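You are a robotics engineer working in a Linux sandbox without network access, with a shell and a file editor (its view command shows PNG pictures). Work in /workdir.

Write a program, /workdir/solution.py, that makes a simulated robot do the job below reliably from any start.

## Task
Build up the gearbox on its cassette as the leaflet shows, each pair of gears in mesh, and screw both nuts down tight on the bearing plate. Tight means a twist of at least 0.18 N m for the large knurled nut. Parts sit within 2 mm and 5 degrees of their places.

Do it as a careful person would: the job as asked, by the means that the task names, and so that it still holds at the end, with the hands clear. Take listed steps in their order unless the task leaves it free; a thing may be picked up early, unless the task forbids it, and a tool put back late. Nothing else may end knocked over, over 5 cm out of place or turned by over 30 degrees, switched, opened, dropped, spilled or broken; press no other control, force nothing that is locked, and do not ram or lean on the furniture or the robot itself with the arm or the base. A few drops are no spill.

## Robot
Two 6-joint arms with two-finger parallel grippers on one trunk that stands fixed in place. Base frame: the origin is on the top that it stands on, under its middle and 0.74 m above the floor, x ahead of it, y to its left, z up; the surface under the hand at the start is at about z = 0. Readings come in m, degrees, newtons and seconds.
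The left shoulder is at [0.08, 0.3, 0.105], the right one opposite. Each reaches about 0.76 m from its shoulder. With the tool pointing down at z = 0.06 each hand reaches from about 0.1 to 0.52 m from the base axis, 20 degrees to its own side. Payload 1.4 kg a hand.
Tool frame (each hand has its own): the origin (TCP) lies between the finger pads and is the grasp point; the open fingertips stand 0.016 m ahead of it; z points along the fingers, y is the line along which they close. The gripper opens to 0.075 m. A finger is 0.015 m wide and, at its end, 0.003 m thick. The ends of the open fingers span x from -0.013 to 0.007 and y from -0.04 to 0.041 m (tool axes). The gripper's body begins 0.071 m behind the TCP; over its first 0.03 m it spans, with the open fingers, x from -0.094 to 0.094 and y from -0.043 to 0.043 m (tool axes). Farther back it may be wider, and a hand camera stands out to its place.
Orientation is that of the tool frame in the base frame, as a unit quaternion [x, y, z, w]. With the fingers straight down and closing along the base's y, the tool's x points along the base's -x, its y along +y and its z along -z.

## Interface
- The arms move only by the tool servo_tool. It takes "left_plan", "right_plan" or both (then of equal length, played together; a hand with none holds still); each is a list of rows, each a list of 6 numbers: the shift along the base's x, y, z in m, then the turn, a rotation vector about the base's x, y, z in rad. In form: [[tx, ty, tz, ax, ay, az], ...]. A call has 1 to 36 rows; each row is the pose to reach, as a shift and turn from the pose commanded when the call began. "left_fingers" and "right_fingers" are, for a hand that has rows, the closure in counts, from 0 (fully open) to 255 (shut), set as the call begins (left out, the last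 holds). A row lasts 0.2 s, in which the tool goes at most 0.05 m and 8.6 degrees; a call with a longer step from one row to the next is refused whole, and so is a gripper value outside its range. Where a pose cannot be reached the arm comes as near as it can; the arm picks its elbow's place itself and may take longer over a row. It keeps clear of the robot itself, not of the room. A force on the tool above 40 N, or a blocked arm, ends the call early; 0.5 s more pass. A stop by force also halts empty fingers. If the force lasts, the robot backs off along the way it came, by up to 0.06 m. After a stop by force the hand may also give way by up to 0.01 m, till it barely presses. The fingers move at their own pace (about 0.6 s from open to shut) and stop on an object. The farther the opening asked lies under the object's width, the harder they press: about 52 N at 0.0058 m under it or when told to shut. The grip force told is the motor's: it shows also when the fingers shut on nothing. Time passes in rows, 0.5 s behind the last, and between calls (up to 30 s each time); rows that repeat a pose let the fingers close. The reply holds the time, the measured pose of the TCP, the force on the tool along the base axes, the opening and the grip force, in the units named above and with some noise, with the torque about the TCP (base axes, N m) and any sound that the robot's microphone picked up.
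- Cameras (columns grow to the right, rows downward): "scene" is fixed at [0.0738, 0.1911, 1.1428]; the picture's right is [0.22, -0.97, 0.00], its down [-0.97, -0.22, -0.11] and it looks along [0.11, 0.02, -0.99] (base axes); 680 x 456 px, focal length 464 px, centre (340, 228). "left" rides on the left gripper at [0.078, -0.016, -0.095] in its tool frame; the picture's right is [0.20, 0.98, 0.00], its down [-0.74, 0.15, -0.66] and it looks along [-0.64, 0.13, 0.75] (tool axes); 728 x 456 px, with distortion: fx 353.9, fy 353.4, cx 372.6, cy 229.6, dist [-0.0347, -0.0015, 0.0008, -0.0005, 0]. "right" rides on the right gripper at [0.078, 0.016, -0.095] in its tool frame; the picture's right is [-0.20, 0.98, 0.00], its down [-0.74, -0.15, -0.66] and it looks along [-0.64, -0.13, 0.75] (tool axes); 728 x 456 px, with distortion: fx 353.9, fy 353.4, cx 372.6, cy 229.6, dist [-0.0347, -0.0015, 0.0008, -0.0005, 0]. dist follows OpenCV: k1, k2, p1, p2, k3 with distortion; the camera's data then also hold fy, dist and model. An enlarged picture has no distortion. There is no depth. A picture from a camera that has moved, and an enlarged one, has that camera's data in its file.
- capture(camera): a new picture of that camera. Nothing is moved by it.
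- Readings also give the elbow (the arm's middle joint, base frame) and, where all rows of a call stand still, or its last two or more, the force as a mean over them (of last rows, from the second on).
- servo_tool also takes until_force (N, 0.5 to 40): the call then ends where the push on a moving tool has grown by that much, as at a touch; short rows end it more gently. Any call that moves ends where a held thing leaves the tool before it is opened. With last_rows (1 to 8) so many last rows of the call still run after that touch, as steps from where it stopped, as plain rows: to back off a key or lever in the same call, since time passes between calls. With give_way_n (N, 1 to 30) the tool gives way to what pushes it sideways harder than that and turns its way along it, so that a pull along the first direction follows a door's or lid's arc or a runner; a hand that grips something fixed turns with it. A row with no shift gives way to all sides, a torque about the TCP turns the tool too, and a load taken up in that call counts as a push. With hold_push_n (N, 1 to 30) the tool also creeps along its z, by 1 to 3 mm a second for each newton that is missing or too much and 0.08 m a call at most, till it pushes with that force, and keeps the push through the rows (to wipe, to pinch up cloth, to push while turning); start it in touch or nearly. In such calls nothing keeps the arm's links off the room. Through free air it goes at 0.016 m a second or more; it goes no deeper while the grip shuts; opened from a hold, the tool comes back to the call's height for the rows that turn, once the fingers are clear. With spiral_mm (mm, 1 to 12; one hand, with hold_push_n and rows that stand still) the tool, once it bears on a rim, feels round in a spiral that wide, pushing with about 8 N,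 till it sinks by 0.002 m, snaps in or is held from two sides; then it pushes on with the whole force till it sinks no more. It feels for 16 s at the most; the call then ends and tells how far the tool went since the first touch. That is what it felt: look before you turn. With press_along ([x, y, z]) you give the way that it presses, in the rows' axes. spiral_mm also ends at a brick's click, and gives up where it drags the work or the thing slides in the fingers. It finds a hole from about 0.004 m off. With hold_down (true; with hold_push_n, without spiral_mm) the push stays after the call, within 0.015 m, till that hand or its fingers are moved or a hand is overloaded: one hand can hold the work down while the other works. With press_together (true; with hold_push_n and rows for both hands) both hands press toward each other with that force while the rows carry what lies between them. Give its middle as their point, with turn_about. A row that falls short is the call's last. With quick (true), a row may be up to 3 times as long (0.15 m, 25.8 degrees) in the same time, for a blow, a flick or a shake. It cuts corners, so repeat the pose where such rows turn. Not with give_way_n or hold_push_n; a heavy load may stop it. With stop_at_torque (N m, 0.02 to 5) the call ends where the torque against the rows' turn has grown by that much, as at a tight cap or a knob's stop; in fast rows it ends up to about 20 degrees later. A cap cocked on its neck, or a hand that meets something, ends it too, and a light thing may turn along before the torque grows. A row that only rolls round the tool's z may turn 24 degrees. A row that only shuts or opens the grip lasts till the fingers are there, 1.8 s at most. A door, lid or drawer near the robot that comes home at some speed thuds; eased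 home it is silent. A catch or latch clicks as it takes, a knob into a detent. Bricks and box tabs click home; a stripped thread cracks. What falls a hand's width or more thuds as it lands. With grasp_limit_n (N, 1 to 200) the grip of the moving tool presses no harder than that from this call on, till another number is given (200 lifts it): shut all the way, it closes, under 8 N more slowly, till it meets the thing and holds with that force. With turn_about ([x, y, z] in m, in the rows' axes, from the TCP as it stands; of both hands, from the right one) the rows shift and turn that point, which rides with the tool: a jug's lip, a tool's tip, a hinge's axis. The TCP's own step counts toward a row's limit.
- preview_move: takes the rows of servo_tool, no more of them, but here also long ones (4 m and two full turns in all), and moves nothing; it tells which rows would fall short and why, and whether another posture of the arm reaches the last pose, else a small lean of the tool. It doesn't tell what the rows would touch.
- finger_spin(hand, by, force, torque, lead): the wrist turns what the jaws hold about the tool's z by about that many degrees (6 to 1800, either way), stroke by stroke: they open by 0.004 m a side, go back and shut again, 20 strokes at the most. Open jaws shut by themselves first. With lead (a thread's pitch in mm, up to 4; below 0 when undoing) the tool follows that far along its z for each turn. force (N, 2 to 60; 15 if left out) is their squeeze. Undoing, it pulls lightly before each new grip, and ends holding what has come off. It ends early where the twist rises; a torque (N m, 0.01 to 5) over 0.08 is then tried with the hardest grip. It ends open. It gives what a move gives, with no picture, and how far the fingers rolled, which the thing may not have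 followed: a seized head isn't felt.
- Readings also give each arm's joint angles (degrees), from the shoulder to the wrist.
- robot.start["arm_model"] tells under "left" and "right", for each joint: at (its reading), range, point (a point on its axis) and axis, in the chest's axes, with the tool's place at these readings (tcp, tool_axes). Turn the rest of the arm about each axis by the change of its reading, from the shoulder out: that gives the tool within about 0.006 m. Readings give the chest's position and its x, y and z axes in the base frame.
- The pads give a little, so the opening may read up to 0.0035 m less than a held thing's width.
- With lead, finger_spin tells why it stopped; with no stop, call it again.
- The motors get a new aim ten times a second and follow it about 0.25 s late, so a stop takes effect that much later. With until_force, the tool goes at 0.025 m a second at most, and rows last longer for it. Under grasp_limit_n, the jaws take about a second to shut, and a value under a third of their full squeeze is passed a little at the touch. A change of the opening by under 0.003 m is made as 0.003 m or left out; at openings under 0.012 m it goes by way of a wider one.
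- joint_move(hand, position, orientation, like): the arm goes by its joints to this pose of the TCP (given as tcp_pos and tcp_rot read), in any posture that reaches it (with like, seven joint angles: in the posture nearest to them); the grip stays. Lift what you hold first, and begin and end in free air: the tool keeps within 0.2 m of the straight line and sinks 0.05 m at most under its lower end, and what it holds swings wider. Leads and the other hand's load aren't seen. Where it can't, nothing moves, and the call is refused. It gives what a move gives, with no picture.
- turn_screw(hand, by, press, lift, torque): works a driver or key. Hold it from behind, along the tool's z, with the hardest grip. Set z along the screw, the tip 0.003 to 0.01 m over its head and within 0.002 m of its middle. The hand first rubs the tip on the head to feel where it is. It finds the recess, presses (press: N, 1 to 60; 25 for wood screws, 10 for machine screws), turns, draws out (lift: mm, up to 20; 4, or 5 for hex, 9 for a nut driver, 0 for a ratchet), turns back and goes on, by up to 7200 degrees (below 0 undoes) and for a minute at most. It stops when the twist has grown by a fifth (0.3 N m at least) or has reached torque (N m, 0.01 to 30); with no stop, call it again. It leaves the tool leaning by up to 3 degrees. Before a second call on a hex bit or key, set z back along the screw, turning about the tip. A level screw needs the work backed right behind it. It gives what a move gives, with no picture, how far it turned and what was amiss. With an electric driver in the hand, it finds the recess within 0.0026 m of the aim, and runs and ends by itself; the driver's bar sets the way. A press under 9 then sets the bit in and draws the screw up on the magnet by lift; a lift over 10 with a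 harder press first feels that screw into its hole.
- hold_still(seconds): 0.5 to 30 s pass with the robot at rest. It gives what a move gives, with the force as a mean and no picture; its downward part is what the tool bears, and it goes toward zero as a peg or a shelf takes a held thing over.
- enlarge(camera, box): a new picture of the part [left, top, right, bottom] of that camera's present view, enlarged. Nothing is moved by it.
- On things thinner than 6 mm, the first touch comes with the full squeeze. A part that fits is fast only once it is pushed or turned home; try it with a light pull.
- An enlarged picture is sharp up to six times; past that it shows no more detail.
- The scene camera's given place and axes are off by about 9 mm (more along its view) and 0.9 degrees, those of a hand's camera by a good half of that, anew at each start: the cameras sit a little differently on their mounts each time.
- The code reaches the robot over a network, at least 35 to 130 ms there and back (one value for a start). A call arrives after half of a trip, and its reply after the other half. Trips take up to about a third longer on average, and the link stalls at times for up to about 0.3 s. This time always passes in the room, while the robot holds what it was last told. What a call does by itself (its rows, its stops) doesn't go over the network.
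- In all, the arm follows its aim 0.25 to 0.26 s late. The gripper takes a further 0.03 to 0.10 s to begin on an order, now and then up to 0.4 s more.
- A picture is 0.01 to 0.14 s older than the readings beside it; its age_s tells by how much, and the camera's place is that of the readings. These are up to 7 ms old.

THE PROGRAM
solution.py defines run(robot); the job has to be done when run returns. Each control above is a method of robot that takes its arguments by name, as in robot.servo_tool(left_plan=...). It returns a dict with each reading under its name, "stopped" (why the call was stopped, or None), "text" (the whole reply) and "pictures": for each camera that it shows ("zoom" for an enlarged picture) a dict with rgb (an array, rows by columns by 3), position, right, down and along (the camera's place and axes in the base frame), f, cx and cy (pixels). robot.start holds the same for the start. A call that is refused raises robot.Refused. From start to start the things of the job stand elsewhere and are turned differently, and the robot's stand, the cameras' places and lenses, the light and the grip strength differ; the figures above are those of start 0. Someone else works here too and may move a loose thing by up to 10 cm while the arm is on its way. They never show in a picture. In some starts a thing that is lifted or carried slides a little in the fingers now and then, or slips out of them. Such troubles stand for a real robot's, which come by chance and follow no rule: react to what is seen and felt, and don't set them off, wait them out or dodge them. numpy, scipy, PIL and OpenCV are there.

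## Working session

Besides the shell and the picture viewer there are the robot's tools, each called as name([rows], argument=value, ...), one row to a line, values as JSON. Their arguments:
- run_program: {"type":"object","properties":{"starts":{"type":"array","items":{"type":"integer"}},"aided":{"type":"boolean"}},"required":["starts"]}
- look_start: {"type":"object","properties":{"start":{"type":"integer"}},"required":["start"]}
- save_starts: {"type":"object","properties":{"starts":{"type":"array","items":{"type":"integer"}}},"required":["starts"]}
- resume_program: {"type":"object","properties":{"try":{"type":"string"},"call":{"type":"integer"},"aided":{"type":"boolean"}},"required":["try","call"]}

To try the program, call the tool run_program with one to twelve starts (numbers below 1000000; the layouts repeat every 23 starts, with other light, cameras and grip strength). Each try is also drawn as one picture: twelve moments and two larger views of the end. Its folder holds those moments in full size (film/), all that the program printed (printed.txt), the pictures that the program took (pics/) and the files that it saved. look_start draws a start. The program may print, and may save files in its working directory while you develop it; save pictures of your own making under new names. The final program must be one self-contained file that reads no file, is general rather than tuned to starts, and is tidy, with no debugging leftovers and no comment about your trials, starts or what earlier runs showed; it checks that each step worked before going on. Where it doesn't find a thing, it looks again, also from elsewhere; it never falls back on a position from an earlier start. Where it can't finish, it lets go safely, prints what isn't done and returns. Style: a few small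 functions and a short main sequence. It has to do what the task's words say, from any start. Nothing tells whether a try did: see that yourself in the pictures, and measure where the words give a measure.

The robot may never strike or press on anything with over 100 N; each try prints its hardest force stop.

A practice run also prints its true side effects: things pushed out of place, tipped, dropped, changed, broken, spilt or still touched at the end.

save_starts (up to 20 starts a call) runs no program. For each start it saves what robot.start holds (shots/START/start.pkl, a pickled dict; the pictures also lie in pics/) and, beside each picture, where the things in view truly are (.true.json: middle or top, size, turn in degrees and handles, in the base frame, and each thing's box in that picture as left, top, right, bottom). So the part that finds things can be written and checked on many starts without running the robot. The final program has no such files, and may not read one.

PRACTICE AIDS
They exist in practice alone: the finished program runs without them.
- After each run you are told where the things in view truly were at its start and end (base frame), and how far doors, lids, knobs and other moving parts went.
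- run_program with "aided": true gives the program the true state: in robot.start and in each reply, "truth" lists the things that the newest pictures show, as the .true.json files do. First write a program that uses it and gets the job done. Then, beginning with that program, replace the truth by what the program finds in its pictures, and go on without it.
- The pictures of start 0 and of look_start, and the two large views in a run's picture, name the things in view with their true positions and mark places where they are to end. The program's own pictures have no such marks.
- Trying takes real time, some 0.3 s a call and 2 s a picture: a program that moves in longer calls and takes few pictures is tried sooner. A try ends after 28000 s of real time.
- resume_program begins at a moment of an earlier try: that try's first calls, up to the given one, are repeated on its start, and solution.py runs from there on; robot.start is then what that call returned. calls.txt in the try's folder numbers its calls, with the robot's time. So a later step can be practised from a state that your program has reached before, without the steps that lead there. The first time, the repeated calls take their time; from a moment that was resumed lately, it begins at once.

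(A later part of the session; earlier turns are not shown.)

run_program(starts=[357,358,359,360,361,362,363,364,365,366,367,368])

```text
start 357: the program ran to its end; ended at 1079 s after 625 calls; force stops 0; side effects: none; picture: runs/059_start357/film.png
truly, at the start (base frame, m): ball bearing middle [0.216, 0.391, 0.005], turned 11.0 degrees; ball bearing middle [0.218, 0.259, 0.005], turned -124.0 degrees; input shaft middle [0.472, 0.25, 0.054], turned 38.0 degrees; output shaft middle [0.453, 0.314, 0.059], turned -88.0 degrees; white banded output gear middle [0.443, 0.163, 0.01], turned 71.0 degrees; yellow banded output gear middle [0.115, -0.17, 0.01], turned -26.0 degrees; yellow banded input gear middle [0.383, 0.294, 0.01], turned -118.0 degrees; red banded output gear middle [0.276, -0.181, 0.01], turned 16.0 degrees; red banded input gear middle [0.463, 0.459, 0.01], turned -169.0 degrees; blue banded output gear middle [0.367, -0.085, 0.01], turned -107.0 degrees; blue banded input gear middle [0.313, 0.403, 0.01], turned -174.0 degrees; bearing plate middle [0.463, -0.054, 0.006], turned -92.0 degrees; large knurled nut middle [0.369, 0.533, 0.008], turned -55.0 degrees; large knurled nut middle [0.234, 0.006, 0.008], turned 161.0 degrees; shaft block middle [0.453, 0.341, 0.012], turned -88.0 degrees; gearbox leaflet middle [0.631, 0.158, 0.133], turned -90.0 degrees
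truly, at the end (base frame, m): input shaft middle [0.312, 0.181, 0.063], turned 5.0 degrees; output shaft middle [0.312, 0.135, 0.063], turned -122.0 degrees; white banded output gear middle [0.312, 0.135, 0.04], turned 46.0 degrees; yellow banded output gear middle [0.312, 0.135, 0.059], turned 81.0 degrees; yellow banded input gear middle [0.312, 0.181, 0.059], turned 169.0 degrees; red banded output gear middle [0.312, 0.135, 0.078], turned 64.0 degrees; red banded input gear middle [0.312, 0.181, 0.078], turned 120.0 degrees; blue banded output gear middle [0.312, 0.135, 0.097], turned -88.0 degrees; blue banded input gear middle [0.312, 0.181, 0.097], turned 140.0 degrees; bearing plate middle [0.312, 0.154, 0.113], turned -90.0 degrees; large knurled nut middle [0.312, 0.224, 0.126], turned -158.0 degrees; large knurled nut middle [0.312, 0.084, 0.126], turned 118.0 degrees
nut: the wrist feels a twist of 0.36 N m
nut: the wrist feels a twist of 0.41 N m
All parts are in their places, and both nuts are tight.

start 358: the program ran to its end; ended at 1148 s after 726 calls; force stops 0; side effects: none; picture: runs/059_start358/film.png
truly, at the start (base frame, m): ball bearing middle [0.12, -0.091, 0.005], turned 42.0 degrees; ball bearing middle [0.369, -0.394, 0.005], turned 79.0 degrees; input shaft middle [0.222, -0.259, 0.054], turned 104.0 degrees; output shaft middle [0.415, -0.249, 0.059], turned -98.0 degrees; white banded output gear middle [0.119, -0.517, 0.01], turned 12.0 degrees; yellow banded output gear middle [0.158, -0.728, 0.01], turned 72.0 degrees; yellow banded input gear middle [0.205, -0.012, 0.01], turned -160.0 degrees; red banded output gear middle [0.151, -0.384, 0.01], turned -61.0 degrees; red banded input gear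 middle [0.368, -0.031, 0.01], turned -52.0 degrees; blue banded output gear middle [0.144, -0.199, 0.01], turned -167.0 degrees; blue banded input gear middle [0.223, -0.168, 0.01], turned -16.0 degrees; bearing plate middle [0.307, -0.624, 0.006], turned 127.0 degrees; large knurled nut middle [0.394, -0.308, 0.008], turned -73.0 degrees; large knurled nut middle [0.387, -0.453, 0.008], turned -47.0 degrees; shaft block middle [0.418, -0.222, 0.012], turned -98.0 degrees; fuse panel leaflet middle [0.541, 0.288, 0.133], turned -90.0 degrees
truly, at the end (base frame, m): ball bearing middle [0.262, -0.369, 0.023], turned 101.0 degrees; input shaft middle [0.262, -0.369, 0.063], turned 68.0 degrees; output shaft middle [0.262, -0.415, 0.063], turned -134.0 degrees; white banded output gear middle [0.262, -0.415, 0.04], turned -22.0 degrees; yellow banded output gear middle [0.262, -0.415, 0.059], turned 134.0 degrees; red banded output gear middle [0.262, -0.415, 0.078], turned -1.0 degrees; blue banded output gear middle [0.262, -0.415, 0.097], turned 67.0 degrees; blue banded input gear middle [0.262, -0.369, 0.097], turned -77.0 degrees; bearing plate middle [0.262, -0.396, 0.113], turned -90.0 degrees; large knurled nut middle [0.262, -0.466, 0.126], turned -105.0 degrees
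bearing: the part is not where it was; trying again
blue output gear: the right arm was stopped on its way (stopped in row 6 (right hand): the held thing left the tool; the commanded pose is now the measured one); trying again
nut: the wrist feels a twist of 0.42 N m
nut: the wrist feels a twist of 0.45 N m
All parts are in their places, and both nuts are tight.

start 359: the program ran to its end; ended at 1147 s after 664 calls; force stops 0; side effects: none; picture: runs/059_start359/film.png
truly, at the start (base frame, m): ball bearing middle [0.192, 0.193, 0.005], turned -36.0 degrees; ball bearing middle [0.47, 0.322, 0.005], turned 173.0 degrees; input shaft middle [0.459, 0.438, 0.054], turned -143.0 degrees; output shaft middle [0.4, 0.319, 0.059], turned -86.0 degrees; yellow banded output gear middle [0.33, -0.195, 0.01], turned -16.0 degrees; yellow banded input gear middle [0.467, 0.181, 0.01], turned 119.0 degrees; red banded output gear middle [0.167, -0.025, 0.01], turned 44.0 degrees; red banded input gear middle [0.324, 0.502, 0.01], turned 105.0 degrees; blue banded input gear middle [0.287, 0.414, 0.01], turned 59.0 degrees; bearing plate middle [0.23, -0.195, 0.006], turned -91.0 degrees; large knurled nut middle [0.362, -0.02, 0.008], turned -26.0 degrees; large knurled nut middle [0.486, 0.011, 0.008], turned -46.0 degrees; shaft block middle [0.398, 0.346, 0.012], turned -86.0 degrees; gearbox leaflet middle [0.631, 0.143, 0.133], turned -90.0 degrees; blue relay middle [0.294, 0.608, 0.022], turned -90.0 degrees; ignition module middle [0.377, 0.648, 0.031], turned -90.0 degrees
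truly, at the end (base frame, m): ball bearing middle [0.312, 0.181, 0.023], turned 92.0 degrees; input shaft middle [0.312, 0.181, 0.063], turned 166.0 degrees; output shaft middle [0.312, 0.135, 0.063], turned -158.0 degrees; white banded output gear middle [0.312, 0.135, 0.04], turned 70.0 degrees; yellow banded output gear middle [0.312, 0.135, 0.059], turned 44.0 degrees; yellow banded input gear middle [0.312, 0.181, 0.059], turned 62.0 degrees; red banded output gear middle [0.312, 0.135, 0.078], turned 95.0 degrees; red banded input gear middle [0.312, 0.181, 0.078], turned 33.0 degrees; blue banded output gear middle [0.312, 0.135, 0.097], turned 4.0 degrees; blue banded input gear middle [0.312, 0.181, 0.097], turned -4.0 degrees; bearing plate middle [0.312, 0.154, 0.113], turned -90.0 degrees; large knurled nut middle [0.312, 0.224, 0.126], turned -53.0 degrees; large knurled nut middle [0.312, 0.084, 0.126], turned -113.0 degrees
output shaft: the part has slid in the fingers; trying again
nut: the wrist feels a twist of 0.41 N m
nut: the part is not where it was; trying again
nut: the wrist feels a twist of 0.05 N m
nut: the wrist feels a twist of 0.51 N m
All parts are in their places, and both nuts are tight.

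start 360: the program ran to its end; ended at 1182 s after 821 calls; force stops 0; side effects: none; picture: runs/059_start360/film.png
truly, at the start (base frame, m): ball bearing middle [0.166, 0.152, 0.005], turned 46.0 degrees; ball bearing middle [0.259, 0.512, 0.005], turned 12.0 degrees; input shaft middle [0.238, 0.294, 0.054], turned 143.0 degrees; output shaft middle [0.469, 0.323, 0.059], turned -99.0 degrees; white banded output gear middle [0.46, 0.234, 0.01], turned 159.0 degrees; yellow banded output gear middle [0.291, -0.212, 0.01], turned 142.0 degrees; yellow banded input gear middle [0.316, 0.315, 0.01], turned 168.0 degrees; red banded output gear middle [0.173, -0.144, 0.01], turned 91.0 degrees; red banded input gear middle [0.508, 0.484, 0.01], turned 147.0 degrees; blue banded output gear middle [0.248, 0.0, 0.01], turned -102.0 degrees; blue banded input gear middle [0.441, 0.087, 0.01], turned 4.0 degrees; bearing plate middle [0.396, -0.016, 0.006], turned 171.0 degrees; large knurled nut middle [0.481, -0.129, 0.008], turned -105.0 degrees; large knurled nut middle [0.359, -0.119, 0.008], turned -10.0 degrees; shaft block middle [0.473, 0.35, 0.012], turned -99.0 degrees; gearbox leaflet middle [0.631, 0.158, 0.133], turned -90.0 degrees
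truly, at the end (base frame, m): ball bearing middle [0.312, 0.181, 0.023], turned 10.0 degrees; input shaft middle [0.312, 0.181, 0.063], turned 125.0 degrees; output shaft middle [0.312, 0.135, 0.063], turned -135.0 degrees; white banded output gear middle [0.312, 0.135, 0.04], turned 108.0 degrees; yellow banded output gear middle [0.312, 0.135, 0.059], turned -145.0 degrees; yellow banded input gear middle [0.312, 0.181, 0.059], turned 86.0 degrees; red banded output gear middle [0.312, 0.135, 0.078], turned 131.0 degrees; red banded input gear middle [0.312, 0.181, 0.078], turned 56.0 degrees; blue banded output gear middle [0.312, 0.135, 0.097], turned -85.0 degrees; blue banded input gear middle [0.312, 0.181, 0.097], turned 18.0 degrees; bearing plate middle [0.312, 0.154, 0.113], turned -90.0 degrees; large knurled nut middle [0.312, 0.084, 0.126], turned -156.0 degrees; large knurled nut middle [0.312, 0.224, 0.126], turned -22.0 degrees
nut: the wrist feels a twist of 0.37 N m
nut: the wrist feels a twist of 0.27 N m
nut: the wrist feels a twist of 0.36 N m
All parts are in their places, and both nuts are tight.

start 361: the program ran to its end; ended at 1365 s after 838 calls; force stops 0; side effects: none; picture: runs/059_start361/film.png
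truly, at the start (base frame, m): ball bearing middle [0.138, -0.472, 0.005], turned -8.0 degrees; ball bearing middle [0.4, 0.086, 0.005], turned -53.0 degrees; input shaft middle [0.009, -0.169, 0.054], turned 59.0 degrees; output shaft middle [0.383, -0.19, 0.059], turned -80.0 degrees; white banded output gear middle [0.161, -0.318, 0.01], turned 99.0 degrees; yellow banded output gear middle [0.195, -0.635, 0.01], turned 162.0 degrees; yellow banded input gear middle [0.335, -0.044, 0.01], turned 175.0 degrees; red banded input gear middle [0.249, -0.121, 0.01], turned 116.0 degrees; blue banded output gear middle [0.298, -0.681, 0.01], turned -47.0 degrees; blue banded input gear middle [0.164, -0.176, 0.01], turned 94.0 degrees; bearing plate middle [0.332, -0.514, 0.006], turned 33.0 degrees; large knurled nut middle [0.379, -0.373, 0.008], turned 54.0 degrees; large knurled nut middle [0.024, -0.418, 0.008], turned -45.0 degrees; ignition module middle [0.327, 0.198, 0.031], turned -90.0 degrees; ignition holder middle [0.327, 0.198, 0.007], turned -90.0 degrees; shaft block middle [0.378, -0.164, 0.012], turned -80.0 degrees
truly, at the end (base frame, m): ball bearing middle [0.262, -0.269, 0.023], turned -30.0 degrees; input shaft middle [0.262, -0.269, 0.063], turned -68.0 degrees; output shaft middle [0.262, -0.315, 0.063], turned -112.0 degrees; white banded output gear middle [0.262, -0.315, 0.04], turned -175.0 degrees; yellow banded output gear middle [0.262, -0.315, 0.059], turned -121.0 degrees; yellow banded input gear middle [0.262, -0.269, 0.059], turned 110.0 degrees; red banded output gear middle [0.262, -0.315, 0.078], turned -49.0 degrees; red banded input gear middle [0.262, -0.269, 0.078], turned 66.0 degrees; blue banded output gear middle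 [0.262, -0.315, 0.097], turned -13.0 degrees; blue banded input gear middle [0.262, -0.269, 0.097], turned 71.0 degrees; bearing plate middle [0.262, -0.296, 0.113], turned -90.0 degrees; large knurled nut middle [0.262, -0.226, 0.126], turned 55.0 degrees; large knurled nut middle [0.262, -0.366, 0.126], turned 31.0 degrees
bearing: the part is not where it was; trying again
blue output gear: the part is not in the fingers; trying again
nut: the wrist feels a twist of 0.48 N m
nut: the wrist feels a twist of 0.41 N m
All parts are in their places, and both nuts are tight.

start 362: the program ran to its end; ended at 1155 s after 678 calls; force stops 0; side effects: none; picture: runs/059_start362/film.png
truly, at the start (base frame, m): ball bearing middle [0.228, 0.431, 0.005], turned 19.0 degrees; ball bearing middle [0.294, 0.27, 0.005], turned -43.0 degrees; output shaft middle [0.406, 0.285, 0.059], turned -85.0 degrees; white banded output gear middle [0.309, -0.037, 0.01], turned -55.0 degrees; yellow banded output gear middle [0.246, -0.147, 0.01], turned 52.0 degrees; yellow banded input gear middle [0.407, 0.136, 0.01], turned 65.0 degrees; red banded output gear middle [0.091, -0.071, 0.01], turned -60.0 degrees; red banded input gear middle [0.213, 0.318, 0.01], turned 96.0 degrees; blue banded output gear middle [0.259, -0.236, 0.01], turned -89.0 degrees; blue banded input gear middle [0.114, 0.106, 0.01], turned 67.0 degrees; bearing plate middle [0.396, -0.086, 0.006], turned -88.0 degrees; large knurled nut middle [0.178, -0.057, 0.008], turned 122.0 degrees; shaft block middle [0.404, 0.312, 0.012], turned -85.0 degrees; gearbox leaflet middle [0.557, 0.079, 0.133], turned -92.0 degrees; blue relay middle [0.244, 0.558, 0.022], turned -90.0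 degrees; ignition module middle [0.327, 0.598, 0.031], turned -90.0 degrees
truly, at the end (base frame, m): ball bearing middle [0.262, 0.131, 0.023], turned -123.0 degrees; input shaft middle [0.262, 0.131, 0.063], turned 157.0 degrees; output shaft middle [0.262, 0.085, 0.063], turned -132.0 degrees; white banded output gear middle [0.262, 0.085, 0.04], turned -100.0 degrees; yellow banded output gear middle [0.262, 0.085, 0.059], turned 61.0 degrees; yellow banded input gear middle [0.262, 0.131, 0.059], turned 33.0 degrees; red banded output gear middle [0.262, 0.085, 0.078], turned 137.0 degrees; red banded input gear middle [0.262, 0.131, 0.078], turned -17.0 degrees; blue banded output gear middle [0.262, 0.085, 0.097], turned -70.0 degrees; blue banded input gear middle [0.262, 0.131, 0.097], turned 93.0 degrees; bearing plate middle [0.262, 0.104, 0.113], turned -90.0 degrees; large knurled nut middle [0.262, 0.174, 0.126], turned 108.0 degrees; large knurled nut middle [0.262, 0.034, 0.126], turned 81.0 degrees
bearing: the part is not where it was; trying again
nut: the wrist feels a twist of 0.52 N m
nut: the wrist feels a twist of 0.51 N m
All parts are in their places, and both nuts are tight.

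start 363: the program ran to its end; ended at 1174 s after 687 calls; force stops 0; side effects: none; picture: runs/059_start363/film.png
truly, at the start (base frame, m): ball bearing middle [0.419, -0.262, 0.005], turned -48.0 degrees; ball bearing middle [0.311, -0.097, 0.005], turned 45.0 degrees; input shaft middle [0.49, -0.282, 0.054], turned -169.0 degrees; output shaft middle [0.463, -0.095, 0.059], turned -88.0 degrees; white banded output gear middle [0.383, -0.404, 0.01], turned -89.0 degrees; yellow banded output gear middle [0.2, -0.276, 0.01], turned 111.0 degrees; yellow banded input gear middle [0.247, -0.08, 0.01], turned -89.0 degrees; blue banded output gear middle [0.174, -0.542, 0.01], turned 149.0 degrees; blue banded input gear middle [0.14, -0.082, 0.01], turned -101.0 degrees; bearing plate middle [0.355, -0.545, 0.006], turned 60.0 degrees; large knurled nut middle [0.126, -0.208, 0.008], turned -28.0 degrees; large knurled nut middle [0.42, -0.186, 0.008], turned 46.0 degrees; ignition module middle [0.377, 0.248, 0.031], turned -90.0 degrees; ignition holder middle [0.377, 0.248, 0.007], turned -90.0 degrees; flasher relay middle [0.294, 0.268, 0.026], turned -90.0 degrees; relay holder middle [0.264, 0.238, 0.007], turned -90.0 degrees
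truly, at the end (base frame, m): ball bearing middle [0.312, -0.219, 0.023], turned -128.0 degrees; input shaft middle [0.312, -0.219, 0.063], turned -154.0 degrees; output shaft middle [0.312, -0.265, 0.063], turned -109.0 degrees; white banded output gear middle [0.312, -0.265, 0.04], turned 12.0 degrees; yellow banded output gear middle [0.312, -0.265, 0.059], turned 152.0 degrees; yellow banded input gear middle [0.312, -0.219, 0.059], turned -58.0 degrees; red banded output gear middle [0.312, -0.265, 0.078], turned 62.0 degrees; red banded input gear middle [0.313, -0.219, 0.078], turned 2.0 degrees; blue banded output gear middle [0.312, -0.265, 0.097], turned -129.0 degrees; blue banded input gear middle [0.312, -0.219, 0.097], turned -168.0 degrees; bearing plate middle [0.312, -0.246, 0.113], turned -90.0 degrees; large knurled nut middle [0.312, -0.176, 0.126], turned -119.0 degrees; large knurled nut middle [0.312, -0.316, 0.126], turned 25.0 degrees
nut: the wrist feels a twist of 0.47 N m
nut: the wrist feels a twist of 0.38 N m
All parts are in their places, and both nuts are tight.

start 364: the program ran to its end; ended at 1177 s after 640 calls; force stops 0; side effects: none; picture: runs/059_start364/film.png
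truly, at the start (base frame, m): ball bearing middle [0.475, 0.241, 0.005], turned 103.0 degrees; ball bearing middle [0.477, 0.016, 0.005], turned 24.0 degrees; input shaft middle [0.294, 0.408, 0.054], turned -177.0 degrees; output shaft middle [0.431, 0.332, 0.059], turned -95.0 degrees; white banded output gear middle [0.377, 0.007, 0.01], turned -172.0 degrees; yellow banded output gear middle [0.265, -0.22, 0.01], turned -91.0 degrees; yellow banded input gear middle [0.443, 0.133, 0.01], turned 108.0 degrees; red banded output gear middle [0.102, -0.049, 0.01], turned -24.0 degrees; red banded input gear middle [0.321, 0.471, 0.01], turned -179.0 degrees; blue banded output gear middle [0.176, 0.167, 0.01], turned -163.0 degrees; blue banded input gear middle [0.219, 0.447, 0.01], turned -103.0 degrees; bearing plate middle [0.375, -0.17, 0.006], turned -78.0 degrees; large knurled nut middle [0.274, 0.307, 0.008], turned 43.0 degrees; shaft block middle [0.433, 0.359, 0.012], turned -95.0 degrees; gearbox leaflet middle [0.627, 0.18, 0.133], turned -86.0 degrees; blue relay middle [0.294, 0.608, 0.022], turned -90.0 degrees
truly, at the end (base frame, m): ball bearing middle [0.312, 0.181, 0.023], turned 172.0 degrees; input shaft middle [0.312, 0.181, 0.063], turned 149.0 degrees; output shaft middle [0.312, 0.135, 0.063], turned -138.0 degrees; white banded output gear middle [0.312, 0.135, 0.04], turned 143.0 degrees; yellow banded output gear middle [0.312, 0.135, 0.059], turned -17.0 degrees; yellow banded input gear middle [0.312, 0.181, 0.059], turned 83.0 degrees; red banded output gear middle [0.312, 0.135, 0.078], turned 15.0 degrees; red banded input gear middle [0.312, 0.181, 0.078], turned 112.0 degrees; blue banded output gear middle [0.312,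 0.135, 0.097], turned -160.0 degrees; blue banded input gear middle [0.312, 0.181, 0.097], turned -169.0 degrees; bearing plate middle [0.312, 0.154, 0.113], turned -90.0 degrees; large knurled nut middle [0.312, 0.224, 0.126], turned -37.0 degrees; large knurled nut middle [0.312, 0.084, 0.126], turned -73.0 degrees
output shaft: the part is not where it was; trying again
nut: the wrist feels a twist of 0.46 N m
nut: the wrist feels a twist of 0.51 N m
All parts are in their places, and both nuts are tight.

start 365: the program ran to its end; ended at 1122 s after 691 calls; force stops 0; side effects: none; picture: runs/059_start365/film.png
truly, at the start (base frame, m): ball bearing middle [0.354, 0.496, 0.005], turned 67.0 degrees; ball bearing middle [0.146, 0.089, 0.005], turned -94.0 degrees; input shaft middle [0.44, 0.318, 0.054], turned 131.0 degrees; output shaft middle [0.415, 0.198, 0.059], turned -102.0 degrees; white banded output gear middle [0.335, -0.114, 0.01], turned -95.0 degrees; yellow banded output gear middle [0.341, -0.283, 0.01], turned 163.0 degrees; yellow banded input gear middle [0.423, 0.408, 0.01], turned 69.0 degrees; red banded output gear middle [0.192, 0.017, 0.01], turned -43.0 degrees; red banded input gear middle [0.25, 0.255, 0.01], turned -23.0 degrees; blue banded output gear middle [0.197, -0.073, 0.01], turned -118.0 degrees; blue banded input gear middle [0.295, 0.331, 0.01], turned 102.0 degrees; bearing plate middle [0.452, 0.034, 0.006], turned -58.0 degrees; large knurled nut middle [0.204, 0.34, 0.008], turned 140.0 degrees; large knurled nut middle [0.196, 0.103, 0.008], turned 99.0 degrees; shaft block middle [0.42, 0.225, 0.012], turned -102.0 degrees; gearbox leaflet middle [0.631, 0.108, 0.133], turned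 -90.0 degrees
truly, at the end (base frame, m): ball bearing middle [0.312, 0.085, 0.023], turned 106.0 degrees; input shaft middle [0.312, 0.131, 0.063], turned 112.0 degrees; output shaft middle [0.312, 0.085, 0.063], turned -124.0 degrees; white banded output gear middle [0.312, 0.085, 0.04], turned -116.0 degrees; yellow banded output gear middle [0.312, 0.085, 0.059], turned -125.0 degrees; yellow banded input gear middle [0.312, 0.131, 0.059], turned -31.0 degrees; red banded output gear middle [0.312, 0.085, 0.078], turned -27.0 degrees; blue banded output gear middle [0.312, 0.085, 0.097], turned -84.0 degrees; blue banded input gear middle [0.312, 0.131, 0.097], turned 62.0 degrees; bearing plate middle [0.312, 0.104, 0.113], turned -90.0 degrees; large knurled nut middle [0.312, 0.034, 0.126], turned -23.0 degrees; large knurled nut middle [0.312, 0.174, 0.126], turned 58.0 degrees
white output gear: the part is not where it was; trying again
yellow output gear: the part is not where it was; trying again
nut: the wrist feels a twist of 0.53 N m
nut: the wrist feels a twist of 0.49 N m
All parts are in their places, and both nuts are tight.

start 366: the program ran to its end; ended at 1184 s after 654 calls; force stops 0; side effects: none; picture: runs/059_start366/film.png
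truly, at the start (base frame, m): ball bearing middle [0.428, -0.232, 0.005], turned -87.0 degrees; ball bearing middle [0.417, -0.139, 0.005], turned -19.0 degrees; input shaft middle [0.35, 0.088, 0.054], turned -149.0 degrees; output shaft middle [0.467, -0.045, 0.059], turned -84.0 degrees; white banded output gear middle [0.434, -0.599, 0.01], turned 10.0 degrees; yellow banded output gear middle [0.19, -0.401, 0.01], turned 122.0 degrees; yellow banded input gear middle [0.134, -0.108, 0.01], turned -73.0 degrees; red banded output gear middle [0.441, -0.505, 0.01], turned -22.0 degrees; red banded input gear middle [0.167, -0.218, 0.01], turned 96.0 degrees; blue banded output gear middle [0.218, -0.621, 0.01], turned -161.0 degrees; bearing plate middle [0.374, -0.403, 0.006], turned 15.0 degrees; large knurled nut middle [0.235, -0.03, 0.008], turned 134.0 degrees; large knurled nut middle [0.357, -0.087, 0.008], turned -65.0 degrees; ignition module middle [0.377, 0.248, 0.031], turned -90.0 degrees; ignition holder middle [0.377, 0.248, 0.007], turned -90.0 degrees; flasher relay middle [0.294, 0.268, 0.026], turned -90.0 degrees
truly, at the end (base frame, m): ball bearing middle [0.312, -0.219, 0.023], turned -69.0 degrees; input shaft middle [0.312, -0.219, 0.063], turned -169.0 degrees; output shaft middle [0.312, -0.265, 0.063], turned -108.0 degrees; white banded output gear middle [0.312, -0.265, 0.04], turned 138.0 degrees; yellow banded output gear middle [0.312, -0.265, 0.059], turned -170.0 degrees; yellow banded input gear middle [0.312, -0.219, 0.059], turned -122.0 degrees; red banded output gear middle [0.312, -0.265, 0.078], turned 17.0 degrees; red banded input gear middle [0.312, -0.219, 0.078], turned 91.0 degrees; blue banded output gear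 middle [0.312, -0.265, 0.097], turned -92.0 degrees; blue banded input gear middle [0.312, -0.219, 0.097], turned 114.0 degrees; bearing plate middle [0.312, -0.246, 0.113], turned -90.0 degrees; large knurled nut middle [0.312, -0.176, 0.126], turned 40.0 degrees; large knurled nut middle [0.312, -0.316, 0.126], turned -167.0 degrees
bearing: the part is not where it was; trying again
nut: the wrist feels a twist of 0.41 N m
nut: the wrist feels a twist of 0.35 N m
All parts are in their places, and both nuts are tight.

start 367: the program ran to its end; ended at 1210 s after 733 calls; force stops 0; side effects: none; picture: runs/059_start367/film.png
truly, at the start (base frame, m): ball bearing middle [0.256, 0.295, 0.005], turned 170.0 degrees; ball bearing middle [0.466, 0.207, 0.005], turned -147.0 degrees; input shaft middle [0.443, 0.142, 0.054], turned -38.0 degrees; output shaft middle [0.437, 0.316, 0.059], turned -86.0 degrees; white banded output gear middle [0.306, -0.059, 0.01], turned 5.0 degrees; yellow banded output gear middle [0.146, -0.078, 0.01], turned -50.0 degrees; yellow banded input gear middle [0.261, 0.465, 0.01], turned 86.0 degrees; red banded output gear middle [0.151, 0.11, 0.01], turned -174.0 degrees; red banded input gear middle [0.386, 0.239, 0.01], turned 166.0 degrees; blue banded input gear middle [0.176, 0.268, 0.01], turned -16.0 degrees; bearing plate middle [0.396, -0.201, 0.006], turned -96.0 degrees; large knurled nut middle [0.383, -0.08, 0.008], turned 31.0 degrees; shaft block middle [0.436, 0.343, 0.012], turned -86.0 degrees; gearbox leaflet middle [0.616, 0.163, 0.133], turned -88.0 degrees; blue relay middle [0.294, 0.608, 0.022], turned -90.0 degrees; ignition module middle [0.377, 0.648, 0.031], turned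 -90.0 degrees
truly, at the end (base frame, m): ball bearing middle [0.312, 0.181, 0.023], turned 166.0 degrees; input shaft middle [0.312, 0.181, 0.063], turned -43.0 degrees; output shaft middle [0.312, 0.135, 0.063], turned -121.0 degrees; white banded output gear middle [0.312, 0.135, 0.04], turned -12.0 degrees; yellow banded output gear middle [0.312, 0.135, 0.059], turned 3.0 degrees; yellow banded input gear middle [0.312, 0.181, 0.059], turned -37.0 degrees; red banded output gear middle [0.312, 0.135, 0.078], turned -144.0 degrees; red banded input gear middle [0.312, 0.181, 0.078], turned 145.0 degrees; blue banded output gear middle [0.312, 0.135, 0.097], turned -25.0 degrees; blue banded input gear middle [0.312, 0.181, 0.097], turned -83.0 degrees; bearing plate middle [0.312, 0.154, 0.113], turned -90.0 degrees; large knurled nut middle [0.312, 0.084, 0.126], turned -16.0 degrees; large knurled nut middle [0.312, 0.224, 0.126], turned 132.0 degrees
nut: the wrist feels a twist of 0.42 N m
nut: the wrist feels a twist of 0.34 N m
All parts are in their places, and both nuts are tight.

start 368: the program ran to its end; ended at 1283 s after 759 calls; force stops 0; side effects: none; picture: runs/059_start368/film.png
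truly, at the start (base frame, m): ball bearing middle [0.159, 0.415, 0.005], turned -167.0 degrees; ball bearing middle [0.274, 0.02, 0.005], turned 62.0 degrees; input shaft middle [0.365, 0.303, 0.054], turned -17.0 degrees; output shaft middle [0.446, 0.334, 0.059], turned -115.0 degrees; white banded output gear middle [0.44, 0.036, 0.01], turned -121.0 degrees; yellow banded output gear middle [0.18, -0.101, 0.01], turned 68.0 degrees; yellow banded input gear middle [0.461, 0.164, 0.01], turned -123.0 degrees; red banded output gear middle [0.383, -0.112, 0.01], turned 109.0 degrees; red banded input gear middle [0.443, 0.515, 0.01], turned -26.0 degrees; blue banded output gear middle [0.175, 0.208, 0.01], turned -126.0 degrees; blue banded input gear middle [0.263, 0.317, 0.01], turned 33.0 degrees; bearing plate middle [0.552, -0.146, 0.006], turned -97.0 degrees; large knurled nut middle [0.371, 0.439, 0.008], turned -44.0 degrees; large knurled nut middle [0.329, -0.041, 0.008], turned 131.0 degrees; shaft block middle [0.457, 0.359, 0.012], turned -115.0 degrees; gearbox leaflet middle [0.623, 0.217, 0.133], turned -93.0 degrees
truly, at the end (base frame, m): input shaft middle [0.312, 0.181, 0.063], turned -49.0 degrees; output shaft middle [0.312, 0.135, 0.063], turned -154.0 degrees; white banded output gear middle [0.312, 0.135, 0.04], turned -140.0 degrees; yellow banded output gear middle [0.312, 0.135, 0.059], turned 103.0 degrees; yellow banded input gear middle [0.312, 0.181, 0.059], turned -105.0 degrees; red banded output gear middle [0.312, 0.135, 0.078], turned 128.0 degrees; red banded input gear middle [0.312, 0.181, 0.078], turned -77.0 degrees; blue banded output gear middle [0.312, 0.135, 0.097], turned -161.0 degrees; bearing plate middle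 [0.312, 0.154, 0.113], turned -90.0 degrees; large knurled nut middle [0.312, 0.084, 0.126], turned -98.0 degrees
nut: the wrist feels a twist of 0.40 N m
nut: the part is not where it was; trying again
nut: the wrist feels a twist of 0.41 N m
All parts are in their places, and both nuts are tight.
```

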